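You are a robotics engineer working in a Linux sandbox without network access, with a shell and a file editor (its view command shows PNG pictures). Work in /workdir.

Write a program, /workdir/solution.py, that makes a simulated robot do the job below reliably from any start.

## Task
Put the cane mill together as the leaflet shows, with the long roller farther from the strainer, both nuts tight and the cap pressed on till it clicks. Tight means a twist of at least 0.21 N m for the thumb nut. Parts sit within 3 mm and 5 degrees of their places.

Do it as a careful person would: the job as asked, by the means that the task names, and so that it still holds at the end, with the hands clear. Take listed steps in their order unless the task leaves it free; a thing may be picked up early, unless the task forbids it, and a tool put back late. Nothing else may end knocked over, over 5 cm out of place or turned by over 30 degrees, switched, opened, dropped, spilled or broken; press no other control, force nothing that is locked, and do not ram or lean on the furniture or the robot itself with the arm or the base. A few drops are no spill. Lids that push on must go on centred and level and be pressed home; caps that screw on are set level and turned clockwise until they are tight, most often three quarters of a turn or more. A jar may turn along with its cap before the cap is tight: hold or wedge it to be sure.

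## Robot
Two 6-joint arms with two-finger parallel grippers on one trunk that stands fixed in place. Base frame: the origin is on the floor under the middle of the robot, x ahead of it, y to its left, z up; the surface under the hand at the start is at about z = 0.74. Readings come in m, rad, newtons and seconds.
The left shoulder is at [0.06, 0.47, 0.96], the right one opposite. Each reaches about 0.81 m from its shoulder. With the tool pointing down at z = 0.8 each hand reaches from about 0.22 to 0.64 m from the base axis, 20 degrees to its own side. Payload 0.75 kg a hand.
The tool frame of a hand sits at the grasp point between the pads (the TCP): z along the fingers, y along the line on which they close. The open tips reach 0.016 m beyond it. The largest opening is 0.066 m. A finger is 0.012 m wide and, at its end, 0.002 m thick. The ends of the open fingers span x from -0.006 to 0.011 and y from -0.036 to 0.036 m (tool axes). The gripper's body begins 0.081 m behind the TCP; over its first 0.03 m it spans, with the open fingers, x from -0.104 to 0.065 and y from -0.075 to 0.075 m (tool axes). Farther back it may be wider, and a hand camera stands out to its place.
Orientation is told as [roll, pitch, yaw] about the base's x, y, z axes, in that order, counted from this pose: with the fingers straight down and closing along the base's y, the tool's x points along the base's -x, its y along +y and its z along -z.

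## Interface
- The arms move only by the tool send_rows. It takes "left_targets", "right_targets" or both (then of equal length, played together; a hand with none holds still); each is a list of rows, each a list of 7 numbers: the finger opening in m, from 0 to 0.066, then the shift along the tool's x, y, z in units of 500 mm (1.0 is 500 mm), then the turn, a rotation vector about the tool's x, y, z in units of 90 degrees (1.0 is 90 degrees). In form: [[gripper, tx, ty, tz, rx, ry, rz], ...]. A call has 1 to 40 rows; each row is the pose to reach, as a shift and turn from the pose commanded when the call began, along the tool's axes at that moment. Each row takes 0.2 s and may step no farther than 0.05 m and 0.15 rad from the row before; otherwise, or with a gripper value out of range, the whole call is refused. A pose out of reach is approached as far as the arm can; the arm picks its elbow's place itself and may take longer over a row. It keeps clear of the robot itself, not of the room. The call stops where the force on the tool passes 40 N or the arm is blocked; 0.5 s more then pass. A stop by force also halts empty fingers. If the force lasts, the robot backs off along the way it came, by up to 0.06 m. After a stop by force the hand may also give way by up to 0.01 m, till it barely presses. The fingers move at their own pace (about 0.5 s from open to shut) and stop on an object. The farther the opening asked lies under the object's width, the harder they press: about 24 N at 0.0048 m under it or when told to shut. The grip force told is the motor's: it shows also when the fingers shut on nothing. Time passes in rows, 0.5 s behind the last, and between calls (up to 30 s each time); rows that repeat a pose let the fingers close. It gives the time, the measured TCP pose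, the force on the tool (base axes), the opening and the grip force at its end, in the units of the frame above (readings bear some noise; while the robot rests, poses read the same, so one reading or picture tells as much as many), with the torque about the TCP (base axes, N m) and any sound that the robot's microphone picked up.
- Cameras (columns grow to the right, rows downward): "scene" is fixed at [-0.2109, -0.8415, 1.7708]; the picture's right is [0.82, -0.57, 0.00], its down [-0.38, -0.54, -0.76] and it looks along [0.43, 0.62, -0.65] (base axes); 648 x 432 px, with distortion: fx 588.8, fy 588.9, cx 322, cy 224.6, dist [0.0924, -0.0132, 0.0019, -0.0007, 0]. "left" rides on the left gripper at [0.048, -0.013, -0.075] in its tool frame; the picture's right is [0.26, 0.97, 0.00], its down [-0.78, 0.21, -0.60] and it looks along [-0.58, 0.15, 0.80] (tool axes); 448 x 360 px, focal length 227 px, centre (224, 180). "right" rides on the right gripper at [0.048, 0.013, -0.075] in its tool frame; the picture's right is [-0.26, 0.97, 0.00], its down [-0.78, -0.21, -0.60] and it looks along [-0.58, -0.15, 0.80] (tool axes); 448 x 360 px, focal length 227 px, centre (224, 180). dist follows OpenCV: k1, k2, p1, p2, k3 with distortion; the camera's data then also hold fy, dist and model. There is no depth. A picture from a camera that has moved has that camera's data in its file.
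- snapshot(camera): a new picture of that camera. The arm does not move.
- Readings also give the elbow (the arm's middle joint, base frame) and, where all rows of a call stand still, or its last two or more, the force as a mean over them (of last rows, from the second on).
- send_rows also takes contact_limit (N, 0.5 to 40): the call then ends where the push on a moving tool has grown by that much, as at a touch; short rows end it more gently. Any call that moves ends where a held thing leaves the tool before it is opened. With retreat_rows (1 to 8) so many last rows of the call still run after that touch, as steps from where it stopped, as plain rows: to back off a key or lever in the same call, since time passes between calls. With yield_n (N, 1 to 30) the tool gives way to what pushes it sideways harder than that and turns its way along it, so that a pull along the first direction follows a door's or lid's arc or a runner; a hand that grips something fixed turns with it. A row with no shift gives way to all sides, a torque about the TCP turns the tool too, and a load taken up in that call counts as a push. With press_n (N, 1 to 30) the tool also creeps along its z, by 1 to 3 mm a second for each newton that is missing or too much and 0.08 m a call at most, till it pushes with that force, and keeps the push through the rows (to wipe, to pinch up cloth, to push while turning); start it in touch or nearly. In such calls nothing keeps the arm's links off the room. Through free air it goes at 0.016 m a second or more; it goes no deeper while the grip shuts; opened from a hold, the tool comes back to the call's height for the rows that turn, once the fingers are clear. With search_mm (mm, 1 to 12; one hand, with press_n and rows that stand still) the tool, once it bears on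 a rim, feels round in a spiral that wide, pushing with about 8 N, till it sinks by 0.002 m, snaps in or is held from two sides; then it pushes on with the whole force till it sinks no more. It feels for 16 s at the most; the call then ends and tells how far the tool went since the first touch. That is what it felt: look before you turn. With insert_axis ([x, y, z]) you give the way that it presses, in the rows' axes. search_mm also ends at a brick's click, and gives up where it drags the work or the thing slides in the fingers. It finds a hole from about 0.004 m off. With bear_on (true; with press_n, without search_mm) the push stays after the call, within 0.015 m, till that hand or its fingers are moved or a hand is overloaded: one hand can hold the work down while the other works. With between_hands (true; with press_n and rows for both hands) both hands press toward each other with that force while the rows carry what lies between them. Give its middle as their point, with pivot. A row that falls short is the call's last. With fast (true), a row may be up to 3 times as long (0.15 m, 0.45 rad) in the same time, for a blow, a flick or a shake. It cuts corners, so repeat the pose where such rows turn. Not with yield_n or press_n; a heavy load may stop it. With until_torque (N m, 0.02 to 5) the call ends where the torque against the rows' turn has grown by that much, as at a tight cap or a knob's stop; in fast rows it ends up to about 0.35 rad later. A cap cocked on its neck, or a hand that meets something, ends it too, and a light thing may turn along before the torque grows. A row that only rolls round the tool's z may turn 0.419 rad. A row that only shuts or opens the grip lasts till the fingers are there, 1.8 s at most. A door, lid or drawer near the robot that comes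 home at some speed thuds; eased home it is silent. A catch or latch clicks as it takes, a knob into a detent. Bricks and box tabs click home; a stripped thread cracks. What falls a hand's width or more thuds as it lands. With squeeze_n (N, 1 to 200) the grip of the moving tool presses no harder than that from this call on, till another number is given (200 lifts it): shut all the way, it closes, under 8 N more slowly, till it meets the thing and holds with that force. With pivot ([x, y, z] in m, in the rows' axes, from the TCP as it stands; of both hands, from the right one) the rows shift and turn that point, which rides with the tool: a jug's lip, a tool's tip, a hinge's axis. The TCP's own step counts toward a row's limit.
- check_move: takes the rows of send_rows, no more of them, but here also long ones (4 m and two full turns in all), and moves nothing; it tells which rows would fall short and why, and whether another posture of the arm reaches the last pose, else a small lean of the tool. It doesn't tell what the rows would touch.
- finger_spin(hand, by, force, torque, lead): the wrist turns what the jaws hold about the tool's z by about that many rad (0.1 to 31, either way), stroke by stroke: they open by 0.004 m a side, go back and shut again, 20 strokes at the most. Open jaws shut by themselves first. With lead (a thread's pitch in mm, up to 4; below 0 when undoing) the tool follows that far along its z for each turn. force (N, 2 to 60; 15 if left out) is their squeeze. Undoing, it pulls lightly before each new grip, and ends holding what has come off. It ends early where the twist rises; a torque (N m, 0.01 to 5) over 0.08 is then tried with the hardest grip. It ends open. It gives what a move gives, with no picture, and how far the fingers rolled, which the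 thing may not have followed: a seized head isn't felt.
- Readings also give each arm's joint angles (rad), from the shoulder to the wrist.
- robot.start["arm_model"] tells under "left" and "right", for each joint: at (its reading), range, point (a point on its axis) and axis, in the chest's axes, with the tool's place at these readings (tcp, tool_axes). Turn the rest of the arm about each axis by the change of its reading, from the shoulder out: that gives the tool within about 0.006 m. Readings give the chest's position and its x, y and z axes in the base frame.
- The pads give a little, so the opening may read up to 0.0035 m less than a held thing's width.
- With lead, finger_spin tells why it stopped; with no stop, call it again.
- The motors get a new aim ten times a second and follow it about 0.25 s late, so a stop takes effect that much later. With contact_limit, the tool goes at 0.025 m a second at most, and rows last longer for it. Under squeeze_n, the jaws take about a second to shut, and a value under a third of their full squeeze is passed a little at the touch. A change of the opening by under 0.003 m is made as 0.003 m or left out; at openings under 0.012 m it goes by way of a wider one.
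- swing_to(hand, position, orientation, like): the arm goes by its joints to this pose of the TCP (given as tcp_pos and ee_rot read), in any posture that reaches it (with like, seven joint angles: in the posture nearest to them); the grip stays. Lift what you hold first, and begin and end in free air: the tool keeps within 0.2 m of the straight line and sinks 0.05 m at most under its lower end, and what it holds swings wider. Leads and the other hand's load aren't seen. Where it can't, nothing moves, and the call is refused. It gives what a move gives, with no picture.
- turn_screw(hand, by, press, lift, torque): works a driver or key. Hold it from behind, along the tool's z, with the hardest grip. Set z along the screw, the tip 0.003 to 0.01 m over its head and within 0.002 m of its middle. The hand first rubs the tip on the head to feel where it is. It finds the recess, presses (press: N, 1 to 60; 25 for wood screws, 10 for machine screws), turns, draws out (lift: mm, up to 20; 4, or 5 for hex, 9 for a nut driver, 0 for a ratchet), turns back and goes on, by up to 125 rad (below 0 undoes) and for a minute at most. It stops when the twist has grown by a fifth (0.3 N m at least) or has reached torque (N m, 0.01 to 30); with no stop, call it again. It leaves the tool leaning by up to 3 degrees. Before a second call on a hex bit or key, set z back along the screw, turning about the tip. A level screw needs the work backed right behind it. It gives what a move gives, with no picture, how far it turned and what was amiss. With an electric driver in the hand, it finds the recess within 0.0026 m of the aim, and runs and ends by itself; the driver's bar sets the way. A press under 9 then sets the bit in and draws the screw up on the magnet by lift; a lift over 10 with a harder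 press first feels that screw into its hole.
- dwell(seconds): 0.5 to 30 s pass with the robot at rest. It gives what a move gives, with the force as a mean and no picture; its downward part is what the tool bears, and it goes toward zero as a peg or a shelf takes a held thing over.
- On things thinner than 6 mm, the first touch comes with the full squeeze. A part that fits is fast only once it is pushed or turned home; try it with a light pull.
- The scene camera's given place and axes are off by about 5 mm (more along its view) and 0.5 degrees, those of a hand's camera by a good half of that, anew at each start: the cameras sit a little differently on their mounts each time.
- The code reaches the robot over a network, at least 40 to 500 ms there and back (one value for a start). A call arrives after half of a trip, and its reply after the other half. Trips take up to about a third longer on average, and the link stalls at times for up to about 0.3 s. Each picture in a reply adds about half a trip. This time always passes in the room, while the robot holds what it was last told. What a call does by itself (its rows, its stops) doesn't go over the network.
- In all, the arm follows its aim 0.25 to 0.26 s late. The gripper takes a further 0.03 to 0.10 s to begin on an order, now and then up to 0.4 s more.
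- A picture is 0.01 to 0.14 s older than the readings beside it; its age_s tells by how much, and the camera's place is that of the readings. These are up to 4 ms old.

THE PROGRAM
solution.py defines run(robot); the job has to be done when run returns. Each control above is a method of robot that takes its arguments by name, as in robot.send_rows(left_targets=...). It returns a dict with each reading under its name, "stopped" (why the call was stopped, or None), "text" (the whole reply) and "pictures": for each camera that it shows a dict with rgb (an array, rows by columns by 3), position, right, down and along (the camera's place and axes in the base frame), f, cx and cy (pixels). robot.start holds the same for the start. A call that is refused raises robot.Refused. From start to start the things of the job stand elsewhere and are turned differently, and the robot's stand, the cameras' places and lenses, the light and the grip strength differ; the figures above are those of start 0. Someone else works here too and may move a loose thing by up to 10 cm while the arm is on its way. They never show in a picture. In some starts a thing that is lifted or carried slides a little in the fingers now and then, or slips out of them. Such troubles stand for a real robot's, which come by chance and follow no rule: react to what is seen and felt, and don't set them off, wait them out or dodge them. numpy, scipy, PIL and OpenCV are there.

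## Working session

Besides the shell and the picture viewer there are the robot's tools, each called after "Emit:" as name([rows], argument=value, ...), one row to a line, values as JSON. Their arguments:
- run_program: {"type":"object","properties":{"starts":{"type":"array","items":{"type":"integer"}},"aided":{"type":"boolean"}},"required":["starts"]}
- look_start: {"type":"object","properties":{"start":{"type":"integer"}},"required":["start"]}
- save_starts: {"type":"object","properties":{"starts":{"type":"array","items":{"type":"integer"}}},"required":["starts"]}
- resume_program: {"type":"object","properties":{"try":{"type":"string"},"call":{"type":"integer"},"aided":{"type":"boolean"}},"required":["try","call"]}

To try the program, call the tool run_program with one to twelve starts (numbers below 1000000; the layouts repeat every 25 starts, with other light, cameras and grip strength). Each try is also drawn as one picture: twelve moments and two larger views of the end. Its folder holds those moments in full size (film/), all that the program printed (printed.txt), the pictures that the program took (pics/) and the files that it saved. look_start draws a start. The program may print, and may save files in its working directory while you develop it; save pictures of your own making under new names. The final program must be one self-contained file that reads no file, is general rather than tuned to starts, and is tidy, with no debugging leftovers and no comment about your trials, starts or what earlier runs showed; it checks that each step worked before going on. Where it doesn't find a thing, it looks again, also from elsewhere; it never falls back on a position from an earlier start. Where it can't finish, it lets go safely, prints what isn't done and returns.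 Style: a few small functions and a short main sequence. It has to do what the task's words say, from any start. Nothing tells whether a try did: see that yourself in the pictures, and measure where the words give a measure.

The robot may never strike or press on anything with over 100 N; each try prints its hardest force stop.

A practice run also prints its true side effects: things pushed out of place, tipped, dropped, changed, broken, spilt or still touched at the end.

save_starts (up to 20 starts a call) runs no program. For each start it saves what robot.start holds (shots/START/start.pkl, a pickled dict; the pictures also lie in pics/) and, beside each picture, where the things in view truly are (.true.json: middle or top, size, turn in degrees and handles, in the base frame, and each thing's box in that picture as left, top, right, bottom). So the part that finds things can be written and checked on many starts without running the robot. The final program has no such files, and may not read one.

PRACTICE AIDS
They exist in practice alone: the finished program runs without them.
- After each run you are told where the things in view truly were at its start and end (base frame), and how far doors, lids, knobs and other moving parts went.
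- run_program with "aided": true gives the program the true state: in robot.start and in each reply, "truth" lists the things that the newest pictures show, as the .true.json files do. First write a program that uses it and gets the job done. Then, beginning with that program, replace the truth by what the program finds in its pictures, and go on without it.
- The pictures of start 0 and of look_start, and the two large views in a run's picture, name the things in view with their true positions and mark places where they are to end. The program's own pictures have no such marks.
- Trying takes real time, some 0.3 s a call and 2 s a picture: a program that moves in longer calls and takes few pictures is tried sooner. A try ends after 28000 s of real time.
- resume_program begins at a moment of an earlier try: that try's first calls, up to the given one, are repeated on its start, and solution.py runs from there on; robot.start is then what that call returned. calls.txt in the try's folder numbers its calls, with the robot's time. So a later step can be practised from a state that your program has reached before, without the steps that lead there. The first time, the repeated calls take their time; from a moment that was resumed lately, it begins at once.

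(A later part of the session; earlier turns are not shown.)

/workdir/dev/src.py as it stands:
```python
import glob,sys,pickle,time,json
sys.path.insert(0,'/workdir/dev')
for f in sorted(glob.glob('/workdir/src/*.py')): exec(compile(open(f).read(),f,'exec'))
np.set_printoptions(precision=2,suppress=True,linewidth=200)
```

```bash
cd /workdir && cat src/g_plan.py src/c_parts.py; cat dev/t24.py
```

```text
# ---------------------------------------------------------------- choosing grasps and carries

HEADINGS = 24
TILTS = (-48, -40, -30, -15, 0, 10, 20, 28, 35, 41, 47, 53, 60, 70, 80, 90)
FALLEN_TILTS, FROM_BELOW, FAR_TILTS = (*TILTS, -90, -75, -60, 105, 120), range(120, 241, 15), (-44, -40, *range(36, 60, 2))


class Grip:
    """A way to hold a part: where the fingertips end on it and its width there (mm), at which tilts and from which sides (degrees).

    On a thin thing the fingers reach past that place by the depth (mm).
    """

    def __init__(self, tips, width, tilts, sides=(0,), cost=0.0, depth=0, inside=False):
        self.width, self.opening, self.inside = width * MM, min(OPEN, (width + 12) * MM), inside
        tilt, heading = (angles.ravel() for angles in np.meshgrid(np.radians(tilts), np.radians(sides)))
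        self.tools = np.array([pose(np.array(tips) * MM - axes @ PAD, axes) for axes in aimed(heading, tilt)])
        self.tools = raised(self.tools, 0.005 * (np.cos(tilt) + np.sign(np.cos(tilt) + 0.3) * np.abs(np.sin(tilt)))) @ pose(depth * MM * UP)
        self.costs = cost + 0.2 * np.abs(wrap(tilt - 0.2, np.pi))


ROLLER_GRIPS = [Grip((0, 0, 50), 47.5, FALLEN_TILTS), Grip((0, 0, 84), 15.6, FALLEN_TILTS, cost=0.3)]
GRIPS = {
    "bush": [Grip((0, 0, 8.5), 31.5, FALLEN_TILTS), Grip((0, 0, 13), 31.5, FAR_TILTS, cost=1),
             Grip((0, 0, 10), 23.4, FROM_BELOW), Grip((0, 0, 17.5), 31.5, FROM_BELOW, cost=0.1)],
    "strainer": [Grip((0, 0, 27), 12, FALLEN_TILTS), Grip((0, 0, 33), 12, FAR_TILTS, cost=1),
                 Grip((0, 0, 16), 41, (105, -105, *FROM_BELOW), cost=0.3)],
    LONG: ROLLER_GRIPS,
    SHORT: ROLLER_GRIPS,
    "guide": [Grip((15, 0, 69), 52, FALLEN_TILTS, (0, 180), depth=4), Grip((15, 0, 72.5), 4, TILTS, (90, 270), 0.2),
              Grip((7, 0, 48), 20.1, TILTS, (90, 270), 0.3, depth=-16), Grip((0.5, 0, 51), 40.4, (30, 40, *range(46, 70, 2), 75, 90, 105, 120), cost=0.8)],
    "bridge": [Grip((0, 0, 1.5), 48, TILTS, (90,)), Grip((0, 0, 3), 33, (-20, -10, 0, 10, 20, 28, 35, 41, 47), cost=0.6, inside=True)],
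    "nut": [Grip((0, 0, 5), 30, FALLEN_TILTS), Grip((0, 0, 11), 30, FAR_TILTS, cost=1), Grip((0, 0, 14.5), 30, FROM_BELOW)],
    "gear": [Grip((0, 0, 12), 26, TILTS, range(0, 90, 15)), Grip((0, 0, 16), 26, FAR_TILTS, range(0, 90, 5), 1),
             Grip((0, 0, 10), 60.6, (90, 105, *FROM_BELOW), (0, 30, 60), 0.3)],
    "crank": [Grip((45, 0, 1.2), 16.6, TILTS, (0, 180)), Grip((106.9, 0, 30), 21.2, TILTS, range(0, 360, 15), 1)],
    "cap": [Grip((0, 0, 4), 24.4, FALLEN_TILTS), Grip((0, 0, 10), 24.4, FAR_TILTS, cost=1), Grip((0, 0, 12), 24.4, FROM_BELOW)],
}
SYMMETRY = {"guide": 1, "crank": 1, "bridge": 2, "gear": 4}


def spins(T, count):
    return T @ np.array([pose(yaw=2 * np.pi * k / count) for k in range(count)])


def turns_of(kind, T, count=3 * HEADINGS):
    """The poses in which a part fills the same room as in T; so many of them if it is round."""
    return spins(T, SYMMETRY.get(kind, count))


def merits(arm, terrain, tools, opening, rise, most=1):
    """How well the arm reaches each tool pose from above and keeps clear there: 1 is well, under 0 not at all."""
    merit = np.minimum(arm.ease(arm.backward(tools)), arm.ease(arm.backward(raised(tools, rise))) + 0.15)
    merit = np.minimum(merit, most - 1.5 * np.abs(tools[:, 2, 1]))
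    near = np.flatnonzero(merit > -0.2)
    if len(near):
        merit[near] = np.minimum(merit[near], (arm.clearance(terrain, tools[near], gripper_balls(opening)) + 0.002) / 0.011)
    return merit


@functools.cache
def fitting(kind, grip, up):
    """Which of a grip's tool poses can come down on the part without touching it, when this direction of it points up."""
    T = pose([0, 0, TABLE_Z + 0.4], Rotation.align_vectors([UP], [up])[0].as_matrix())
    balls = BODY_BALLS if grip.inside else gripper_balls(grip.opening)
    return Terrain([SHAPES[kind].at(T)], (-0.24, -0.24), (320, 320)).clearance(T @ grip.tools, balls) > 0.002


def grasp_merits(arm, terrain, kind, grip, poses, rise=0.03, wanted=True):
    """The merit of each of a grip's tool poses (columns) with the part in each of these poses (rows)."""
    tools = poses[:, None] @ grip.tools
    sound = (np.abs(tools[..., 2, 1]) < 0.6) & (tools[..., 2, 2] < 0.1) & wanted
    for row in np.flatnonzero(sound.any(1)):
        sound[row] &= fitting(kind, grip, tuple(np.round(poses[row, 2, :3] * 20)))
    merit = np.full(sound.shape, -1.0)
    merit[sound] = merits(arm, terrain, tools[sound], grip.opening, rise)
    return merit


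Plan = collections.namedtuple("Plan", "score ease part arm grip tool start goal seat")


class Carries:
    """The best carry of a part from each of some starts (rows) to each of some goals (columns), which are a seat's or on the table.

    An overloaded shoulder must not have to rise for it.
    """

    def __init__(self, cell, part, starts, goals, seat=None):
        self.cell, self.part, self.starts, self.goals, self.seat, self.ways = cell, part, starts, goals, seat, []
        self.scores, self.picks = np.full((len(starts), len(goals)), -1.0), np.zeros((len(starts), len(goals)), int)
        self.terrain, (drop, rise, hover) = cell.terrain(part), heights_at(seat)
        for arm, grip in itertools.product(cell.arms, GRIPS[part.kind]):
            here, there = self.ends(arm, grip, [(starts, 0.03), (raised(goals, drop), rise - drop)])
            for k in np.flatnonzero((here.max(0) > 0) & (there.max(0) > 0)):
                first, last = arm.backward(starts @ grip.tools[k]), arm.backward(raised(goals, hover) @ grip.tools[k])
                steepest = np.where(arm.moment(first, WEIGHTS.get(part.kind, 0)) > SHOULDER_TORQUE - 0.3, first[:, 1], -9)
                arrival = np.minimum(there[:, k], (last[:, 2] - LIFTING_BEND) / 0.25)
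                worst = np.minimum(np.minimum.outer(here[:, k], arrival), (last[:, 1] - steepest[:, None]) / 0.08)
                bonus = 0.3 * np.exp(-grip.costs[k] / 0.3) + 0.1 * np.exp(-np.abs(first[:, None, 3] - last[:, 3]) / 2) + cell.whim()
                score = np.minimum(worst, 1 - 0.5 * grip.costs[k].clip(0, 1)) + 0.1 * np.add.outer(here[:, k], there[:, k])
                score = np.where(worst > 0, score + bonus * np.minimum(1, 2 * worst), -1)
                self.picks[score > self.scores] = len(self.ways)
                self.scores = np.maximum(self.scores, score)
                self.ways.append((here[:, k], arm, grip, grip.tools[k]))

    def ends(self, arm, grip, sides):
        """The grasps' merits at the starts and at the goals. Where there are many poses, only the likely grasps are judged."""
        found, wanted = {}, True
        for side in np.argsort([len(poses) for poses, _ in sides]):
            found[side] = grasp_merits(arm, self.terrain, self.part.kind, grip, *sides[side], wanted)
            worth = found[side].max(0) - 0.01 * grip.costs
            wanted = (worth > 0) & (np.argsort(np.argsort(-worth)) < 10 + 3000 // len(sides[1 - side][0]))
        return found[0], found[1]

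    def hazard(self, plan):
        ghost = copy.copy(plan.arm)
        ghost.burden, ghost.width, ghost.q = WEIGHTS[plan.part.kind], plan.grip.width, plan.arm.readings_for(plan.start @ plan.tool)
        end = raised(plan.goal @ plan.tool, self.seat.rise if self.seat else 0)
        return ghost.hazard(end, self.terrain, SHAPES[plan.part.kind].at(inverse(plan.tool)))

    def best(self, scores):
        """The plan for the goal that scores best once its hazard is taken off, if any is left."""
        plans = []
        for goal in peaks(np.c_[self.goals[:, :2, 3], 0.05 * self.goals[:, :2, 0]], scores, 25):
            if all(plan.score < scores[goal] for plan in plans):
                start = self.scores[:, goal].argmax()
                eases, *way = self.ways[self.picks[start, goal]]
                plan = Plan(scores[goal], eases[start], self.part, *way, self.starts[start], self.goals[goal], self.seat)
                plans.append(plan._replace(score=plan.score - self.hazard(plan)) if self.part.kind in WEIGHTS else plan)
        return best_of(plans)


def best_of(plans):
    return max((plan for plan in plans if plan and plan.score > 0), key=lambda plan: plan.score, default=None)


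def heights_at(seat):
    """The heights over a goal from and to which the hand has to reach, and that at which a heavy part arrives."""
    return (seat.drop - 0.0025, seat.rise, 0.07 * (seat.kind in WEIGHTS)) if seat else (0.0, 0.03, 0.0)


def plan_direct(cell, part, seat, start=None):
    carries = Carries(cell, part, turns_of(part.kind, part.pose if start is None else start), cell.goals(seat), seat)
    return carries.best(carries.scores.max(0))


def plan_stopover(cell, part, seat, spots, onward, handy):
    """The best carry to one of these spots, by how well the seat is reached from there, or how near it is to a handy place."""
    carries = Carries(cell, part, turns_of(part.kind, part.pose), spots)
    first = carries.scores.max(0)
    away = np.linalg.norm(spots[:, None, :2, 3] - handy, axis=2).min(1) + 0.1 * np.linalg.norm(spots[:, :2, 3] - part.pose[:2, 3], axis=1)
    for _ in range(8):
        scores = 0.3 * np.minimum(first, 0.8) + 0.7 * np.clip(onward, 0, 1) * np.clip(10 * first, 0, 1) + 0.3 * np.exp(-away / 0.15)
        if not (plan := carries.best(scores * (first > 0))):
            return None
        gaps = np.linalg.norm((spots - plan.goal) * [0.1, 0.1, 0.1, 1], axis=(1, 2))
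        spot, sequel = gaps.argmin(), plan_direct(cell, part, seat, plan.goal)
        prospect = sequel.score if sequel else 0
        P(' relay', len(spots), 'first %.2f onward %.2f' % (first[spot], onward[spot]), 'sequel %.2f' % prospect, round(plan.score, 2), mm(plan.goal[:2, 3]))  # dbg
        if onward[spot] < prospect + 0.4:
            break
        onward = np.where(gaps < 0.1, np.minimum(onward, prospect), onward)
    return plan._replace(score=max(0.75 * min(first[spot], prospect, plan.score), 0.02 * plan.score))


def plan_relay(cell, part, seat):
    """A carry to a free spot from which the seat can be reached, or toward one; a fallen part is turned as far upright as can be."""
    handy, count = (), SYMMETRY.get(part.kind, HEADINGS)
    for tilt in (0, 90, 105, 180) if tilt_of(part.pose) > 0.5 else (0,):
        spots = cell.spots(part, np.radians(tilt))
        if not len(spots):
            continue
        onward = Carries(cell, part, spots, cell.goals(seat), seat).scores.max(1)
        if tilt == 0:
            alike = np.c_[spots[:, :2, 3], np.rint(np.arctan2(spots[:, 1, 0], spots[:, 0, 0]) * HEADINGS / (2 * np.pi)) % (HEADINGS // count)]
            groups = np.unique(alike, axis=0, return_inverse=True)[1].ravel()
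            onward = ndimage.maximum(onward, groups, np.arange(groups.max() + 1))[groups]
            handy = np.unique(spots[onward > 0.7 * onward.max(), :2, 3], axis=0)
        if len(handy) and (plan := plan_stopover(cell, part, seat, spots, onward, handy)):
            return plan
    return None


def foreseen_merit(cell, turn, kind, poses, rise=0.03):
    """How well a part can be held in one of these poses once so many seats are filled."""
    terrain = Terrain([STAND, BASE.at(cell.mill)] + cell.fixtures + [SHAPES[seat.kind].at(cell.mill @ seat.place) for seat in SEATS[:turn]])
    return max(grasp_merits(arm, terrain, kind, grip, poses, rise).max() for arm in cell.arms for grip in GRIPS[kind])


def shut_in(cell, part):
    """Whether a loose part will be hard to reach by its turn, with the mill built up in front of it."""
    turn = max(index for index, seat in enumerate(SEATS) if seat.kind == part.kind)
    return turn > 4 and foreseen_merit(cell, turn, part.kind, turns_of(part.kind, part.pose)) < 0.4


def too_far(cell):
    """Whether the mill stands so far off that the bridge could not be set on it."""
    turn, seat = next((index, seat) for index, seat in enumerate(SEATS) if seat.kind == "bridge")
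    return foreseen_merit(cell, turn, seat.kind, raised(cell.goals(seat), seat.drop), seat.rise) < 0.4


def plan_ahead(cell, seat):
    """While the mill is still low, a carry that fetches a part out from behind it."""
    parts = [part for part in cell.parts if seat is SEATS[0] and cell.setbacks < 4 and shut_in(cell, part)]
    return best_of(plan_relay(cell, part, next(seat for seat in SEATS[5:] if seat.kind == part.kind)) for part in parts)


def choose(cell, seat):
    """The best next carry toward filling a seat. A part that has fallen into the mill goes first; one that is in the way is moved."""
    loose = cell.loose(seat.kind)
    for parts in ([part for part in loose if cell.on_mill(part)], loose):
        plan = best_of(plan_direct(cell, part, seat) for part in parts)
        if not plan or plan.score < 0.7 * 0.5 ** plan.part.stopovers:
            plan = best_of([plan] + [plan_relay(cell, part, seat) for part in parts])
        if plan:
            return plan
    raise Setback(f"no {seat.kind} is within reach")
# ---------------------------------------------------------------- the mill and its parts (mm)

def square(half):
    return rectangle(-half, half, -half, half)


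def star(n, radii, phases):
    angles = (np.arange(n)[:, None] + phases) * 2 * np.pi / n
    return np.c_[(radii * np.cos(angles)).ravel(), (radii * np.sin(angles)).ravel()]


def pair(shape, y):
    return shape.shifted(y=y) + shape.shifted(y=-y)


def under(shape):
    return shape.at(pose(rotation=about(0, np.pi)))


def toward_robot(shape, y, z):
    return shape.at(pose([0, y * MM, z * MM], rot([0, -np.pi / 2, 0])))


def roller_shape(square_end):
    return (turned((7.0, 0), (7.8, 1), (7.8, 17.1), (23.7, 17.1), (23.7, 77.3), (22.6, 82.2),
                   (7.8, 82.2), (7.8, 106.7))
            + loft(square(5.1), [(1, 106.7), (1, square_end)]))


LONG, SHORT = "long roller", "short roller"
SEAT_Y, POST_Y, DECK = 27, 92.1, 43.4
TRAY = rectangle(-74.5, 57.8, -115.2, 115.2)
BASE = (loft(TRAY, [(1, 4.6), (1, 38.4)]) + loft(TRAY, [(1, 38.4), (1, DECK)]).blind()
        + loft(TRAY, [(1, 38.4), (1, 48.7)], solid=False)
        + (block(-74.5, -72.5, -115.2, 115.2, DECK, 48.7) + block(55.8, 57.8, -115.2, 115.2, DECK, 48.7)
           + pair(block(-74.5, 57.8, -1, 1, DECK, 48.7), 114.2)).blind()
        + bore(16.9, DECK).shifted(-46.2, -71.9) + toward_robot(turned((4.7, 74.5), (4.7, 96.2)), -71.9, 29.6)
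        + pair(turned((19, DECK), (19, 57.7)) + bore(13.4, 57.7), SEAT_Y)
        + pair(turned((2.8, DECK), (2.8, 56.5), (1.4, 58.5)).shifted(-51), 27)
        + pair(turned((8.9, DECK), (8.9, 135.8), (3.8, 135.8), (3.8, 159.8), (2.8, 160.8)), POST_Y))
PIN = turned((2.5, 144.7), (2.5, 155.2))
CRANK_ARM = turned((13.2, 0), (13.2, 15.7)) + mouth(square(5.6), 15.7) + under(mouth(square(5.6), 0)) + block(12, 101, -8.3, 8.3, 0, 7.4)
HANDLE = (turned((10.7, 0), (10.7, 7.4)) + turned((7.7, 8.4), (10.7, 19), (10.7, 51), (7, 57.7))).shifted(106.7)
SHAPES = {
    "bush": (turned((10, 0), (11.7, 2), (11.7, 10.7), (15.7, 10.7), (15.7, 17.8), (15.4, 18.5), (15, 19))
             + bore(8.8, 19) + under(bore(8.8, 0))),
    "strainer": (turned((13.8, 0), (16.7, 11.8), (20.5, 11.8), (20.5, 14.3)) + bore(14.7, 14.3)
                 + turned((6, 25.9), (6, 38.6), (5, 39.6))),
    LONG: roller_shape(144.7) + PIN,
    SHORT: roller_shape(127.3),
    "guide": (block(-13, 17.1, -36.9, 36.9, 0, 5.2) + block(13.4, 17.1, -25.8, 25.8, 5.2, 79.5)
              + pair(bore(3.6, 5.2), 27) + toward_robot(turned((16.8, -13.4), (20.2, 3)), 0, 54.3)),
    "bridge": block(-23.9, 23.9, -109.7, 109.7, 0, 10.6) + pair(bore(11.7, 10.6), 26.9) + pair(bore(4.6, 10.6), 91.9),
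    "nut": (loft(15.3 * polygon(10, np.pi / 10), [(0.93, 4.4), (1, 5.3), (1, 15.1), (0.93, 16)]) + turned((8.8, 0), (8.8, 4.4))
            + bore(4.2, 16) + under(bore(4.2, 0))),
    "gear": (loft(star(12, [21.5, 30.3, 30.3, 21.5], [-0.32, -0.094, 0.094, 0.32]), [(1, 0), (1, 9.8)], solid=False)
             + turned((22, 0), (22, 9.8)).blind() + turned((13, 9.8), (13, 21.8)) + mouth(square(5.7), 21.8)
             + under(mouth(square(5.7), 0))),
    "crank": CRANK_ARM + HANDLE,
    "cap": turned((12.2, 0), (12.2, 15.2), (10.4, 16.5)),
}

SHAFT_ENDS = {LONG: loft(square(5.1), [(1, 106.7), (1, 144.7)]) + PIN, SHORT: loft(square(5.1), [(1, 106.7), (1, 127.3)])}
HOLDER = block(-36, 36, -85, 85, 0, 24) + pair(bore(8.5, 24), 42)
LEAFLET = block(-4, 0, -220, 220, 0, 330).at(pose(rotation=about(1, 0.63)))
LEAFLET_FOOT = block(0, 12, -210, 210, 0, 4)
STAND = block(0, 177, -790, 790, 740, 843) + pair(turned((100, 843), (100, 1000)).shifted(60), 470)
UNKNOWN = block(170, 900, -700, 700, 740, 900)
ROLLERS, ROLLER_MIDDLE = (LONG, SHORT), 49.6 * MM
WEIGHTS = {LONG: 6.0, SHORT: 6.0, "bridge": 2.6, "guide": 2.0}
# By how much less of its outline a part may show than others do.
FAINTNESS = {LONG: 0.12, SHORT: 0.12}
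# offline comparison of command-offset estimators on logged open-finger moves
exec(open('/workdir/dev/rp.py').read())
np.set_printoptions(precision=1,suppress=True,linewidth=200)
res={}
def calls(run,side,arm):
    L=log(run); cmd=tool_pose(L[0][2],side); h=np.zeros(6); last=arm.backward(cmd); out=[('stop',cmd,arm.angles(L[0][2]))]; run_=np.zeros(6); span0=last
    for n,(name,kw,r) in enumerate(L):
        if name=='swing_to': return out
        if name!='send_rows' or side+'_targets' not in kw: continue
        rows=np.array(kw[side+'_targets']); Ts=np.array([cmd@pose(x[1:4]*.5,rot(x[4:]*np.pi/2)) for x in rows]); cmd=Ts[-1]; q=arm.angles(r)
        if r['stopped']:
            cmd=tool_pose(r,side); last=q; h=np.zeros(6); out.append(('stop',cmd,q)); continue
        if 'out of reach' in r['text']: return out
        Q=arm.backward(Ts,.05)
        if np.isnan(Q).any(): return out
        settled=len(rows)>3 and np.abs(rows[-1]-rows[-4]).max()<1e-9
        for x in Q:
            s=np.where(np.abs(x-last)>.0005,np.sign(x-last),h); run_=np.where(s==h,run_,0)+np.abs(x-last); h=s; last=x
        if settled:
            if rows[-1,0]>=.04: out.append(('free',cmd,q,h,run_.copy(),n))
            run_=np.zeros(6)
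    return out
def replay(arm,seq,mode,s0=.004,s1=.02,drift=(.0002,.0005)):
    errs=[]
    for c in seq:
        q=c[2]; J=arm.jacobian(q,apply(inverse(arm.forward(q)),arm.shoulder))
        if c[0]=='stop': D=np.eye(4); Pd=J@J.T*.015**2; bias=np.zeros(6); fresh=0; continue
        _,cmd,q,h,run_,n=c; aim=arm.backward(D@cmd,.02)
        if np.isnan(aim).any(): continue
        slid=run_>[.03,.07,.04,.03,.03,.03]; lag=wrap(q-arm.slack(q,h)-aim)
        if mode=='kf': bias=bias*~slid
        e=arm.jacobian(q,PAD)[:3]@(lag-bias); fresh+=1
        if slid[1] and slid[2] and fresh>1: errs.append([*e,q[2],*(lag-bias)])
        if mode=='old': rest=np.zeros(6)
        else:
            noise=np.where(slid,s0,s1)**2; S=Pd+J*noise@J.T; rest=noise*(J.T@np.linalg.solve(S,J@lag)); Pd=Pd-Pd@np.linalg.solve(S,Pd)+np.diag(np.repeat(drift,3)**2)
        bias=np.clip(rest,-.03,.03); D=arm.forward(aim+lag-rest)@inverse(cmd)
    return errs
seqs=[]
for d in sorted(glob.glob('/workdir/runs/04[45]_*'))[::2]:
    run=d.split('/')[-1]; cell=ck(run,cks(run)[0])
    for arm in cell.arms: arm.bias=np.zeros(6); arm.burden=0; seqs.append((arm,calls(run,arm.side,arm)))
print([len(s) for _,s in seqs])
for mode,k in [('old',{}),('kf',{}),('kf',dict(drift=(.00005,.0001))),('kf',dict(drift=(.0005,.002)))]:
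    E=np.array(sum((replay(a,s,mode,**k) for a,s in seqs),[]))
    for name,m in (('bent',E[:,3]>.6),('straight',E[:,3]<=.6)):
        print(mode,k,name,m.sum(),'z mean %.1f rms %.1f p95 %.1f max %.1f'%(1e3*E[m,2].mean(),1e3*E[m,2].std(),1e3*np.percentile(abs(E[m,2]),95),1e3*abs(E[m,2]).max()),'xy p95 %.1f'%(1e3*np.percentile(np.linalg.norm(E[m,:2],axis=1),95)),'joint rms',1e3*np.sqrt((E[m,4:]**2).mean(0)))
```

```bash
cd /workdir && cat src/e_kin.py src/i_cell.py
```

```text
# ---------------------------------------------------------------- an arm's geometry

JOINTS = [0, 1, 3, 4, 5, 6]
JOINT_AXES = np.array([UP, [0, 1, 0], [0, 1, 0], UP, [0, 1, 0], UP])
END_MARGINS = np.array([0.1, 0, 0.1, 0.1, 0.1, 0.1])
SHOULDER_TORQUE = 9.9


def camera_pose(picture):
    axes = np.array([picture["right"], picture["down"], picture["along"]]).T
    return pose(picture["position"], Rotation.from_matrix(axes).as_matrix())


def tool_pose(reply, side):
    return pose(reply[side + "_tcp_pos"], Rotation.from_euler("xyz", reply[side + "_ee_rot"]).as_matrix() @ FINGERS_DOWN)


class Linkage:
    """An arm's links, with the errors of its joint readings and of its camera's mount.

    Angles are counted from the arm standing straight up, the same way round for both arms.
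    """

    def __init__(self, start, side):
        model = start["arm_model"][side]
        self.side = side
        axes, points = unit(np.array(model["axis"])[JOINTS]), np.array(model["point"])[JOINTS]
        T, upright, directions = np.eye(4), [], []
        for axis, point, angle in zip(axes, points, np.array(model["at"])[JOINTS]):
            upright.append(apply(T, point))
            directions.append(T[:3, :3] @ axis)
            T = T @ pose(point, rot(-angle * axis)) @ pose(-point)
        self.signs = np.sign(np.sum(directions * JOINT_AXES, 1))
        self.limits = np.sort(np.array(model["range"])[JOINTS] * self.signs[:, None], 1)
        self.shoulder = upright[1] + start["chest position"]
        self.upper = (upright[2] - upright[1]) * [1, 0, 1]
        self.fore = upright[4][2] - upright[2][2]
        self.hand = apply(T, model["tcp"])[2] - upright[4][2]
        self.given_mount = inverse(tool_pose(start, side)) @ camera_pose(start["pictures"][side])
        self.mount = self.given_mount
        self.errors = np.zeros(10)

    def angles(self, reply):
        return self.sharpened(np.array(reply[self.side + "_joint angles"])[JOINTS] * self.signs, tool_pose(reply, self.side))

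    def sharpened(self, q, told):
        """The joint readings as a told tool pose implies them; it bears less noise than they do."""
        implied = self.backward(told)
        return implied if np.abs(implied - q).max() < 0.05 else q

    def frames(self, q):
        T, out = np.eye(4), []
        for link, axis, angle in zip((self.shoulder, 0 * UP, self.upper, self.fore * UP, 0 * UP, 0 * UP), JOINT_AXES, q):
            T = T @ pose(link, rot(axis * angle))
            out.append(T)
        return out + [T @ pose(self.hand * UP)]

    def forward(self, q):
        return self.frames(q)[-1]

    def backward(self, T, stretch=0.0):
        """The angles, elbow up and wrist bent down, for one tool pose or many; NaN if out of reach by more than the stretch."""
        x, y, z = np.moveaxis(T[..., :3, 3] - self.hand * T[..., :3, 2] - self.shoulder, -1, 0)
        span, upper = np.sqrt(x * x + y * y + z * z), np.linalg.norm(self.upper)
        cosine = (span ** 2 - upper ** 2 - self.fore ** 2) / (2 * upper * self.fore)
        bend = np.arccos(np.where(span < upper + self.fore + stretch, np.clip(cosine, -1, 1), np.nan))
        offset = np.arctan2(self.upper[0], self.upper[2])
        waist = np.arctan2(y, x)
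        lift = np.arccos(z / span) - np.arctan2(self.fore * np.sin(bend), upper + self.fore * np.cos(bend))
        R = np.swapaxes(about(2, waist) @ about(1, lift + bend), -1, -2) @ T[..., :3, :3]
        return np.stack([waist, lift - offset, bend + offset, np.arctan2(R[..., 1, 2], R[..., 0, 2]),
                         np.arccos(np.clip(R[..., 2, 2], -1, 1)), np.arctan2(R[..., 2, 1], -R[..., 2, 0])], -1)

    def ease(self, q):
        """How far a posture is from the joints' ends and from a straight elbow or wrist: 1 is far, 0 is there."""
        ends = (np.minimum(q - self.errors[:6] - self.limits[:, 0], self.limits[:, 1] + self.errors[:6] - q) - END_MARGINS).min(-1)
        return np.nan_to_num(np.minimum.reduce([ends / 0.15, (q[..., 2] - 0.36) / 0.5, (q[..., 4] - 0.12) / 0.35]), nan=-1)

    def elbow_and_wrist(self, q):
        lift = about(2, q[..., 0]) @ about(1, q[..., 1])
        elbow = self.shoulder + lift @ self.upper
        return elbow, elbow + (lift @ about(1, q[..., 2]))[..., 2] * self.fore

    def clearance(self, terrain, tools, balls):
        """The least gap (m) between the terrain and the forearm or the balls that ride with the tool, for each tool pose."""
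        elbow, wrist = self.elbow_and_wrist(np.nan_to_num(self.backward(tools)))
        forearm = wrist[:, None] + (elbow - wrist)[:, None] * np.linspace(0.08, 0.5, 6)[:, None]
        return np.minimum(terrain.clearance(tools, balls), terrain.gaps(forearm).min(1) - 0.032)

    def moment(self, q, burden):
        """The torque (N m) of the arm's weight and its burden (N) about the shoulder."""
        elbow, wrist = self.elbow_and_wrist(q)
        hand = (about(2, q[..., 0]) @ about(1, q[..., 1] + q[..., 2]) @ about(2, q[..., 3]) @ about(1, q[..., 4]))[..., 2] * self.hand
        levers = 8 * (elbow - self.shoulder) + (11.5 + burden) * (wrist - self.shoulder) + (3.5 + burden) * hand
        return np.sum(levers * about(2, q[..., 0])[..., 0], -1)

    def jacobian(self, q, point=(0, 0, 0)):
        """The shift of a point that rides with the tool, and the tool's turn, for a turn of each joint."""
        frames = np.array(self.frames(q))
        axes = np.einsum("nij,nj->ni", frames[:6, :3, :3], JOINT_AXES)
        return np.c_[np.cross(axes, apply(frames[-1], point) - frames[:6, :3, 3]), axes].T

    def loads(self, q):
        """The lever (m) of the hand's weight about each joint."""
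        return -self.jacobian(q, (0, 0, -0.1))[2]

    def misreading(self, q, errors=None):
        errors = self.errors if errors is None else errors
        return errors[:6] + np.r_[0, errors[6:], 0] * self.loads(q)

    def true_pose(self, q, errors=None):
        return self.forward(q + self.misreading(q, errors))

    def readings_for(self, T):
        """What the joints read when the tool is truly at T."""
        q = self.backward(T, 0.01)
        if np.isnan(q).any():
            raise Setback("a pose is out of reach")
        return q - self.misreading(q - self.errors[:6])

    def outward(self, T):
        return unit((T[:3, 3] - self.shoulder) * [1, 1, 0])

    def levelled(self, q, up):
        """These readings with the wrist turned so that a direction of the tool points up, where the wrist allows."""
        wrist = self.true_pose(q) @ pose(-self.hand * UP)
        level = self.backward(moved(wrist, turn=shortest_turn(wrist[:3, :3] @ up, UP)) @ pose(self.hand * UP)) - self.misreading(q)
        return level if level[4] > 0.1 and np.abs(level - q).max() < 1.3 and np.abs(level).max() < 3.05 else q


# ---------------------------------------------------------------- the work place

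class Seat:
    """A part's place in the mill, the heights over it at which the part may catch, the height to let go at (mm),
    and the roller whose shaft it goes over."""

    def __init__(self, kind, place, gates, drop=3.5, shaft=None):
        self.kind, self.place, self.gates, self.drop = kind, pose(np.array(place) * MM), np.array(gates) * MM, drop * MM
        self.rise, self.shaft = self.gates[0] + 0.012, shaft


SEATS = ([Seat("bush", (0, y, 47), [11], 9) for y in (SEAT_Y, -SEAT_Y)] + [Seat("strainer", (-46.2, -71.9, 31.7), [12])]
         + [Seat(SHORT, (0, -SEAT_Y, 50.3), [16.5]), Seat(LONG, (0, SEAT_Y, 50.3), [16.5])]
         + [Seat("guide", (-51, 0, 43.6), [15]), Seat("bridge", (0, 0, 136), [70, 25])]
         + [Seat("bush", (0, SEAT_Y, 135.9), [70, 59], 15, LONG), Seat("bush", (0, -SEAT_Y, 135.9), [42], 15, SHORT)]
         + [Seat("nut", (0, y, 146.6), [14], 10) for y in (POST_Y, -POST_Y)]
         + [Seat("gear", (0, SEAT_Y, 156), [49.5, 39], 5, LONG), Seat("gear", (0, -SEAT_Y, 156), [21.6], 5.5, SHORT)]
         + [Seat("crank", (0, SEAT_Y, 178), [27.5, 17], 5.5, LONG), Seat("cap", (0, SEAT_Y, 195), [10.5], 7, LONG)])
KEYED, THREAD = ("gear", "crank"), 7.5 * MM


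class Part:
    """A part as it was last seen or left, with how sure its turn is. A nut's height is the thread that it has yet to run down."""

    def __init__(self, kind, T, tumbled=False):
        self.kind, self.pose, self.tumbled, self.seat = kind, T, tumbled, None
        self.sureness, self.height, self.stopovers = 0.0, THREAD, 0

    @property
    def shape(self):
        return SHAPES[self.kind].at(self.pose)


def end_for_end(kind):
    """The turn that leaves a part's bulk where it is, the other way up."""
    return pose(UP * (2 * ROLLER_MIDDLE if kind in ROLLERS else edge_points(SHAPES[kind])[:, 2].max()), about(0, np.pi))


def lookalikes(kind, T, tumbled=False):
    """The poses that a part may truly have when it seems from afar to have this one."""
    twists = {"gear": np.arange(-45, 45, 7.5), "nut": (0, -12, 12), LONG: range(-45, 45, 15), SHORT: range(-45, 45, 15)}.get(kind, (0,))
    poses = [T @ pose(yaw=np.radians(twist)) for twist in twists]
    poses += [T @ pose(rotation=about(1, droop)) for droop in (0.07, 0.14) if kind == "crank"]
    return poses + [twisted @ end_for_end(kind) for twisted in poses if tumbled and kind in ("bush", "nut", "cap", "gear")]


class Cell:
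    """The two arms and what is known of the things on the table."""

    def __init__(self, robot):
        self.arms = [Arm(robot, side) for side in ("left", "right")]
        self.busy, self.hold = self.arms[1], None
        self.mill, self.first_place, self.table, self.area, self.parts, self.fixtures = None, None, None, None, [], []
        self.setbacks, self.dice, self.tumbled, self.rollers_told = 0, np.random.default_rng(0), set(), False

    def whim(self):
        """A chance share in a choice's score, so that a way that fails is not tried over and over."""
        return self.dice.uniform(0, 0.12 * self.setbacks)

    def loose(self, kind):
        return [part for part in self.parts if part.kind == kind and not part.seat]

    def seated(self, kind):
        return [part for part in self.parts if part.kind == kind and part.seat]

    def occupant(self, seat):
        return next((part for part in self.parts if part.seat is seat), None)

    def lose(self, part):
        """Forgets a part that has fallen from the fingers or from its seat, and may lie any way up."""
        self.parts.remove(part)
        self.tumbled.add(part.kind)

    def missing(self):
        return list((collections.Counter(seat.kind for seat in SEATS) - collections.Counter(part.kind for part in self.parts)).elements())

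    def on_mill(self, part):
        return np.all(np.abs(apply(inverse(self.mill), part.pose[:3, 3])[:2] - TRAY.mean(0) * MM) < np.ptp(TRAY, axis=0) * MM / 2)

    def shapes(self, without=None):
        return [UNKNOWN if self.mill is None else BASE.at(self.mill)] + [part.shape for part in self.parts if part is not without]

    def terrain(self, without=None, besides=()):
        return Terrain([STAND, *besides] + self.fixtures + self.shapes(without))

    def assembly(self, without=None):
        """The mill as far as it is built, in its own frame."""
        return sum((part.shape.at(inverse(self.mill)) for part in self.parts if part.seat and part is not without), BASE)

    def goals(self, seat):
        """The poses in which a part fits a seat."""
        T = self.mill @ seat.place
        for shaft in self.seated(seat.shaft):
            T[:3, :3] = shaft.pose[:3, :3]
        return spins(T, 4) if seat.kind in KEYED else turns_of(seat.kind, T, 2 * HEADINGS)

    def spots(self, part, tilt):
        """Poses in which a part, so tilted, would lie on the table and clear of the other things."""
        balls = load_balls(SHAPES[part.kind])
        attitudes = [about(2, 2 * np.pi * k / HEADINGS) @ about(1, side) for side in {tilt, -tilt} for k in range(HEADINGS)]
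        points = [balls[:, :3] @ R.T for R in attitudes]
        places = np.stack(np.meshgrid(*(np.arange(low, high, 0.045) for low, high in zip(*self.area))), -1).reshape(-1, 2)
        terrain, spots = self.terrain(part), []
        for R, body in zip(attitudes, points):
            middle = (body.min(0) + body.max(0)) / 2
            free = terrain.gaps(np.c_[places, np.full(len(places), TABLE_Z + 0.02)][:, None] + (body - middle)[::3] * [1, 1, 0]).min(1) > 0.0199
            spots += [pose([*place - middle[:2], TABLE_Z - body[:, 2].min()], R) for place in places[free]]
        return np.array(spots)

    def travel(self, arm, T, terrain, load=None, rungs=RUNGS[1:]):
        """Rises, crosses over and comes down to a tool pose, by the way that keeps clearest."""
        risk, across, descent = arm.route(T, terrain, load, rungs)
        if rungs[0]: P(' travel risk %.1f' % risk, len(across), len(descent))  # dbg
        arm.follow(across, pace=0.6 if arm.burden else 0.8 if descent else 0.95)
        if load is None:
            arm.reckon_aim()
        else:
            descent = arm.attainable(descent)
        if descent or (load is None and arm.opening < OPEN):
            arm.follow(descent, OPEN if load is None else None)

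    def park(self, arm):
        self.travel(arm, pose([0.3, arm.shoulder[1] * 0.95, 1.08], aimed(0, 0.2)), self.terrain(), rungs=RUNGS)

    def use(self, arm):
        if self.busy is not arm:
            self.park(self.busy)
        self.busy = arm

    def sight_mill(self, view, guess, cover=None, doubt=1.0, without=None):
        """Where this arm, in this posture, sees the mill."""
        T, found, count = fit(self.assembly(without), guess, [view], np.repeat([0.003, 0.008], 3) * doubt, cover, search=5 * (doubt > 0.5), reaches=(4, 3, 2))
        note('mill', self.busy, view, 'base', T, found, self); self.found = found  # dbg
        if found < 0.25 and count > 150 and doubt > 0.5:
            raise Setback("the mill is not where it was")
        return T if found > 0.25 and count > 40 else guess

    def sight_part(self, view, part, guesses, doubt, search):
        """Finds a loose part anew from close by, or else forgets it."""
        near = [other.shape for other in self.parts if other is not part and np.linalg.norm(other.pose[:3, 3] - part.pose[:3, 3]) < 0.2]
        sway, terrain = 0.008 if abs(np.cos(tilt_of(part.pose))) > 0.995 else 0.08, self.terrain(part)
        T, found, _ = max((fit(SHAPES[part.kind], guess, [view], [doubt, doubt, 0.004, sway, sway, 8 * doubt], sum(near, BASE.at(self.mill)),
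                               search=search, reaches=(6, 4, 3, 2)) for guess in guesses),
                          key=lambda result: result[1] * terrain.bears(SHAPES[part.kind].at(result[0])) ** 0.5
                          * (1 + 0.04 * result[0][:3, 2] @ part.pose[:3, 2]))
        note('table', self.busy, view, part.kind, T, found, self)  # dbg
        P(' see', mm(difference(T, part.pose)), 'f %.2f' % found)  # dbg
        if found < 0.42 - FAINTNESS.get(part.kind, 0):
            self.parts.remove(part)
            raise Setback(f"the {part.kind} is not where it was")
        part.pose = T

    def sight_turn(self, view, part, seen, cover=Shape()):
        """Measures how a seated roller or gear is turned, weighed against what was seen before. Gives its pose as the arm sees it."""
        place, others = seen @ inverse(self.mill) @ part.pose, self.assembly(part).at(seen) + cover
        period = np.pi / 2 if part.kind in SHAFT_ENDS else np.pi / 6
        T, found, count = max((fit(SHAFT_ENDS.get(part.kind, SHAPES[part.kind]), place @ pose(yaw=yaw), [view],
                                   [0.0007, 0.0007, 0.001, 0.001, 0.001, 0.15], others, search=2, reaches=(3, 2, 2))
                               for yaw in np.arange(-3, 3) * period / 6), key=lambda result: result[1])
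        P('  turn', part.kind, mm(difference(T, place)), 'f %.2f' % found, count, 'yaw %.0f' % np.degrees(yaw_of(T))); truth(part)  # dbg
        note('shaft', self.busy, view, part.kind, T, found, self)  # dbg
        if found < 0.45 or count < 25:
            return place
        turn, weight = yaw_of(inverse(place) @ T), count * (found - 0.4)
        change = wrap(turn, period)
        change *= weight / (weight + part.sureness) if abs(change) < 0.2 else weight > part.sureness
        part.pose, part.sureness = part.pose @ pose(yaw=change), min(0.7 * part.sureness + weight, 20)
        return T @ pose(yaw=change - turn)

    def sight_shafts(self, view, seen):
        for roller in (self.seated(LONG) + self.seated(SHORT)) * len(self.seated("bridge")):
            self.sight_turn(view, roller, seen)
```

```bash
cd /workdir && grep -n "=====\|SETBACK\|STOPPED" runs/045_start168/dbg.txt | cut -c1-230 | head -70; cat dev/seg.sh
```

```text
29:93 ===== bush right seat score 1.59 w 31.5 from [334.6  43.7 740.6] tilts [10, 10] t 164.2
58:138 ===== bush right seat score 1.59 w 31.5 from [ 331.7 -247.5  740.5] tilts [10, 10] t 368.6
61:143 SETBACK the bush is not where it was
65:159 ===== bush right seat score 1.69 w 31.5 from [ 343.4 -181.9  740.5] tilts [10, 10] t 439.1
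93:193 ===== strainer right seat score 0.77 w 12.0 from [613.  -23.7 739. ] tilts [42, 42] t 504.2
118:216 ===== short roller left RELAY score 0.60 w 47.5 from [582.9  99.4 763.1] tilts [33, 30] t 292.3
142:253 ===== short roller left RELAY score 0.59 w 47.5 from [601.9 108.9 762.3] tilts [35, 30] t 651.1
162:285 ===== short roller left seat score 1.19 w 47.5 from [512.  162.2 764. ] tilts [38, 53] t 750.1
185:312 ===== long roller left seat score 0.98 w 15.6 from [555.2 318.  765. ] tilts [45, 47] t 815.6
196:322 SETBACK the long roller cannot be set in as it is held
204:344 ===== long roller left seat score 1.10 w 15.6 from [489.5 171.3 740. ] tilts [35, 35] t 897.0
207:349 SETBACK the long roller is not where it was
215:380 ===== long roller left RELAY score 0.87 w 47.5 from [489.5 179.4 760.5] tilts [4, 80] t 1011.4
229:397 SETBACK the long roller is held the wrong way up
234:398 STOPPED stopped in row 9 (left hand): the force on the tool passed its limit at 40 N (the readings are from after the stop); the commanded pose is now the measured one ['stopped in row 9 (left hand): the force on the tool 
235:398 SETBACK stopped in row 9 (left hand): the force on the tool passed its limit at 40 N (the readings are from after the stop); the commanded pose is now the measured one
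240:399 STOPPED stopped in row 9 (left hand): the arm was blocked; the commanded pose is now the measured one ['stopped in row 9 (left hand): the arm was blocked; the commanded pose is now the measured one']
241:399 SETBACK stopped in row 9 (left hand): the arm was blocked; the commanded pose is now the measured one
246:400 STOPPED stopped in row 8 (left hand): the force on the tool passed its limit at 40 N (the readings are from after the stop); the commanded pose is now the measured one ['stopped in row 8 (left hand): the force on the tool 
247:400 SETBACK stopped in row 8 (left hand): the force on the tool passed its limit at 40 N (the readings are from after the stop); the commanded pose is now the measured one
253:401 STOPPED stopped in row 9 (left hand): the force on the tool passed its limit at 40 N (the readings are from after the stop); the commanded pose is now the measured one ['stopped in row 9 (left hand): the force on the tool 
258:402 STOPPED stopped in row 9 (left hand): the force on the tool passed its limit at 40 N (the readings are from after the stop); the commanded pose is now the measured one ['stopped in row 9 (left hand): the force on the tool 
263:403 STOPPED stopped in row 9 (left hand): the force on the tool passed its limit at 40 N (the readings are from after the stop); the commanded pose is now the measured one ['stopped in row 9 (left hand): the force on the tool 
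#!/bin/bash
# seg.sh RUN_startS from to [width] [exclude]
awk -v a=$2 -v b=$3 '$1>=a && $1<=b' /workdir/runs/$1/dbg.txt | grep -v "#ck\|travel\|lift\|relay\|${5:-NOTHING}" | sed 's/the commanded pose is now the measured one.*//; s/  */ /g; s/\[ /[/g' | cut -c1-${4:-120}
```

```bash
cd /workdir && cat dev/rec.py | head -120; ls dev
```

```text
import pickle, time, traceback, os
np.set_printoptions(precision=1, suppress=True, linewidth=200)
class Recorder:
    def __init__(s, robot):
        s.robot, s.start, s.Refused = robot, robot.start, robot.Refused; s.first = 0
        s.log = [('start', {}, s.slim(robot.start))]; s.truth = robot.start.get('truth', []); s.last = robot.start; s.views = []
    @property
    def n(s): return s.first + len(s.log) - 1
    def slim(s, r):
        d = {a: b for a, b in r.items() if a != 'pictures'}
        d['pictures'] = {c: {a: b for a, b in p.items() if a != 'rgb'} for c, p in r['pictures'].items()}
        return d
    def __getattr__(s, n):
        def call(**k):
            r = getattr(s.robot, n)(**k)
            s.log.append((n, k, s.slim(r))); s.truth = r.get('truth', s.truth)
            if 'left_tcp_pos' in r: s.last = r
            return r
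        return call
    def save(s):
        open('first.txt', 'w').write(str(s.first))
        pickle.dump(s.log, open('log.pkl', 'wb')); pickle.dump(s.views, open('views.pkl', 'wb'))
class Dump(pickle.Pickler):
    def persistent_id(s, o):
        if isinstance(o, Recorder): return ('robot',)
        if isinstance(o, type) and globals().get(o.__name__) is o: return ('class', o.__name__)
        if isinstance(o, Grip): return next(('grip', k, g.index(o)) for k, g in GRIPS.items() if o in g)
        if isinstance(o, Seat): return ('seat', SEATS.index(o))
class Undump(pickle.Unpickler):
    def persistent_load(s, p): return ROBOT if p[0] == 'robot' else globals()[p[1]] if p[0] == 'class' else SEATS[p[1]] if p[0] == 'seat' else GRIPS[p[1]][p[2]]
def checkpoint(label, **state):
    Dump(open(f'ck_{ROBOT.n}.pkl', 'wb')).dump(state); P('#ck', label)
def resumed():
    if 'arm_model' in ROBOT.start and ROBOT.start.get('time_s', 1) == 0: return None
    d, n, *at = open('/workdir/dev/resume.txt').read().split(); ROBOT.first = int(at[0] if at else n)
    return Undump(open(f'/workdir/runs/{d}/ck_{n}.pkl', 'rb')).load()
def P(*a): print(ROBOT.n, *a, file=open('dbg.txt', 'a'))
def extra(r): return [l for l in r['text'].split('\n') if not l.startswith(('left_', 'right_', 'left joints', 'right joints', 'truth', 'chest', 'time', 'stops so'))] or ''
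def mm(d): return np.round(np.asarray(d) * 1e3, 1)
def run(robot):
    global ROBOT
    ROBOT = r = Recorder(robot); t = time.time(); c = time.process_time()
    try: experiment(r)
    except Exception: print(traceback.format_exc()[-500:]); P(traceback.format_exc())
    r.save(); print('calls', r.n, 'real s', round(time.time() - t), 'cpu', round(time.process_time() - c))
Part.stopovers=0; Cell.rollers_told=True
Arm.bias=np.zeros(6)
aid.py
aid_old.py
all.sh
an1.py
an2.py
an3.py
an4.py
an5.py
ba.py
cal.py
cal0.py
cal2.py
cal3.py
calib.pkl
calls.py
camtrue.pkl
cbase.py
cbase2.py
cell0.py
cell1.py
cfing.py
cfing2.py
cgrip.py
cgrip2.py
ck.py
close.py
close2.py
closeups.pkl
cmd.py
cparts.py
cparts2.py
e.py
ed.py
extras.py
fine.py
fine2.py
fm.py
fm2.py
gba.py
gba_state.pkl
goalside.py
layouts.py
lean1.py
lim.py
lying.py
med.pkl
mock.py
mont.py
parts.tpl
path.py
play.py
pp.pkl
pp_new.pkl
rec.py
resid.py
resume.txt
rp.py
seg.sh
show.py
slips.py
src.py
src_039
src_041
src_042
src_043
src_044
src_045
src_old1
stiff.py
sv.py
t.py
t1.py
t10.py
t11.py
t12.py
t13.py
t14.py
t15.py
t16.py
t17.py
t18.py
t19.py
t2.py
t20.py
t21.py
t22.py
t23.py
t24.py
t3.py
t4.py
t5.py
t6.py
t7.py
t8.py
t9.py
theta.json
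tilt.py
top.py
tpl.py
tplan.py
vw.py
world.py
worlds
x10.py
x11.py
x12.py
x13.py
x14.py
x15.py
x16.py
x17.py
x18.py
x19.py
x2.py
x20.py
x21.py
x22.py
x23.py
x3.py
x4.py
x5.py
x6.py
x7.py
x8.py
x9.py
xlib.py
zoom.py
```

```bash
cd /workdir && sed -n 183,240p runs/045_start168/dbg.txt | cut -c1-200; cat dev/show.py; ls runs/045_start168/pics | tr '\n' ' ' | cut -c1-1800
```

```text
312   TRUTH [0.469, -0.129, 0.854] 120.0 1 [0.79, 0.919]
312 #ck 4 real 849
312 ===== long roller left seat score 0.98 w 15.6 from [555.2 318.  765. ] tilts [45, 47] t 815.6
312  travel risk 2.1 30 3
315  see [  -5.1   -1.5    0.8   50.1 -198.9  -39.2] f 0.40
317  see [ -0.6  -0.6   2.8 -48.  121.8  -4.3] f 0.39
319  grasp err [-0.2  0.3 -0.3 -2.4  1.   2.9]
319   TRUTH [0.535, 0.392, 0.764] 6.0 90 [0.736, 0.791]
320  lift moment 10.1
322   wide 0.18 -> 0.43
322  hand [ -50.3    1.8   29.4  -10.  -598.1    0. ] f 0.43 w 15.5
322  slid 4.8
322  goal merit -19.50
322 SETBACK the long roller cannot be set in as it is held
322  goal merit 1.21
322  travel risk 2.6 24 5
325   wide 0.20 -> 0.37
325  hand [ -51.8    0.8   -4.5   -3.7 -614.8   -4.4] f 0.37 w 15.5
327  put down [490.5 175.  740. ] [-1.  -3.7  3.1 -7.4  0.5  3. ]
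344  recheck mill [-2.6  0.9  0.1 -0.   0.5 -5.2] f 0.72 332
344 #ck 4 real 926
344 ===== long roller left seat score 1.10 w 15.6 from [489.5 171.3 740. ] tilts [35, 35] t 897.0
344  travel risk 0.5 79 3
349  see [  8.1  -0.9  -2.   -1.   -3.3 156. ] f 0.15
349 SETBACK the long roller is not where it was
364  recheck mill [-0.6  0.2 -0.5  0.4 -0.6 -1.3] f 0.71 1335
364  found long roller False f 0.39 [463.5 -71.3 798.7] 10
364  found long roller False f 0.39 [463.5 -71.3 798.7] 10
364  found long roller True f 0.48 [490.2 181.2 762. ] 86
380   closer f 0.48 [489.5 179.4 760.5] 83
380 #ck 4 real 1021
380  relay 1139 first 1.16 onward 1.36 sequel 1.17 1.17 [445.5 130. ]
380 ===== long roller left RELAY score 0.87 w 47.5 from [489.5 179.4 760.5] tilts [4, 80] t 1011.4
380  travel risk 0.5 41 3
384  see [  -0.7    2.2    4.6  229.9 -257.3    2. ] f 0.61
386  see [ 0.2 -0.5  0.5  3.8 10.5  2.6] f 0.59
387  grasp err [ 0.1 -1.   1.2 -3.6 -0.3 -0.3]
387   TRUTH [0.516, 0.106, 0.764] 19.0 90 [0.737, 0.791]
388  lift moment 12.5
390  hand [-0.4 -0.4  1.2  9.  -5.2  0.6] f 0.69 w 47.5
390  slid 1.0
390  goal merit 0.02
390  travel risk 1613.3 59 8
395   wide 0.29 -> 0.62
395  hand [  0.6  -0.4 -18.4  -0.5 309.5  -5.8] f 0.62 w 47.2
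397  put down [445.5 130.  740. ] [  12.4  -23.6   80.6 -144.2  -73.4    1.4]
397 SETBACK the long roller is held the wrong way up
397  goal merit -0.21
397  goal merit -8.90
397  goal merit -3.04
397  travel risk 84.0 54 8
398 STOPPED stopped in row 9 (left hand): the force on the tool passed its limit at 40 N (the readings are from after the stop); the commanded pose is now the measured one ['stopped in row 9 (left han
398 SETBACK stopped in row 9 (left hand): the force on the tool passed its limit at 40 N (the readings are from after the stop); the commanded pose is now the measured one
398  goal merit -0.21
398  goal merit -8.84
398  goal merit -3.04
398  travel risk 63.9 50 8
399 STOPPED stopped in row 9 (left hand): the arm was blocked; the commanded pose is now the measured one ['stopped in row 9 (left hand): the arm was blocked; the commanded pose is now the measured on
# python dev/show.py RUN_startS CALL[,CALL..] [what] : overlays of the noted fits
import sys,pickle,glob
exec(open('/workdir/dev/src.py').read())
exec(open('/workdir/dev/cal.py').read().split("from scipy.optimize import least_squares")[1])
import json
@functools.cache
def picmap(run):
    import os
    L=pickle.load(open(f'/workdir/runs/{run}/log.pkl','rb')); calls=[n for n,l in enumerate(L) if l[0]=='snapshot']
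    files=sorted(glob.glob(f'/workdir/runs/{run}/pics/*.png'),key=lambda f:int(os.path.basename(f).split('_')[0]))
    first=int(open(f'/workdir/runs/{run}/first.txt').read()) if os.path.exists(f'/workdir/runs/{run}/first.txt') else 0
    return dict(zip([c+first for c in calls],files[-len(calls):]))
def picfile(run,call): return picmap(run)[call]
def show(items,out='/workdir/v/a.png',crop=None,scale=2,cols=3):
    ims=[]
    for run,call,what in items:
        V=[v for v in pickle.load(open(f'/workdir/runs/{run}/views.pkl','rb')) if v['call']==call and (not what or v['what'] in what.split('+'))]
        v=load(picfile(run,call),False)
        a=None
        for n in V:
            v.camera=n['camera']
            S=sum((SHAPES[k].at(T) for k,T in n['placed']),BASE).at(n['T']) if n['kind']=='base' else SHAPES[n['kind']].at(n['T'])
            b=draw(v,[S],scale,crop); a=b if a is None or crop else np.where((b==(255,0,255)).all(-1,keepdims=True),b,a)
            print(run,call,n['what'],n['kind'],'f %.2f'%n['f'])
        ims.append(a)
    sheet(ims,min(cols,len(ims)),out)
if __name__=='__main__':
    crop=int(sys.argv[4]) if len(sys.argv)>4 else None
    show([(sys.argv[1],int(c),sys.argv[3] if len(sys.argv)>3 else '') for c in sys.argv[2].split(',')],crop=crop,scale=3 if crop else 1.5)
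000_left.json 000_left.png 000_right.json 000_right.png 000_scene.json 000_scene.png 004_left.json 004_left.png 006_left.json 006_left.png 009_left.json 009_left.png 011_left.json 011_left.png 014_left.json 014_left.png 016_left.json 016_left.png 019_left.json 019_left.png 023_left.json 023_left.png 026_left.json 026_left.png 028_left.json 028_left.png 034_right.json 034_right.png 036_right.json 036_right.png 039_right.json 039_right.png 041_right.json 041_right.png 044_right.json 044_right.png 046_right.json 046_right.png 049_right.json 049_right.png 053_right.json 053_right.png 056_right.json 056_right.png 058_right.json 058_right.png 062_right.json 062_right.png 066_right.json 066_right.png 070_right.json 070_right.png 074_right.json 074_right.png 077_right.json 077_right.png 079_right.json 079_right.png 083_left.json 083_left.png 087_left.json 087_left.png 090_left.json 090_left.png 094_left.json 094_left.png 098_left.json 098_left.png 100_left.json 100_left.png 104_left.json 104_left.png 107_left.json 107_left.png 111_left.json 111_left.png 114_left.json 114_left.png 118_left.json 118_left.png 124_right.json 124_right.png 126_right.json 126_right.png 133_right.json 133_right.png 136_right.json 136_right.png 138_right.json 138_right.png 143_right.json 143_right.png 148_right.json 148_right.png 158_right.json 158_right.png 168_right.json 168_right.png 174_right.json 174_right.png 179_right.json 179_right.png 182_right.json 182_right.png 186_right.json 186_right.png 189_right.json 189_right.png 192_right.json 192_right.png 197_right.json 197_right.png 199_right.json 199_right.png 203_right.json 203_right.png 206_right.json 206_right.png 210_right.json 210_right.png 214_right.json 214_right.png 219_right.json 219_right.png 229_right.json 229_right.png 232_right.json 23
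```

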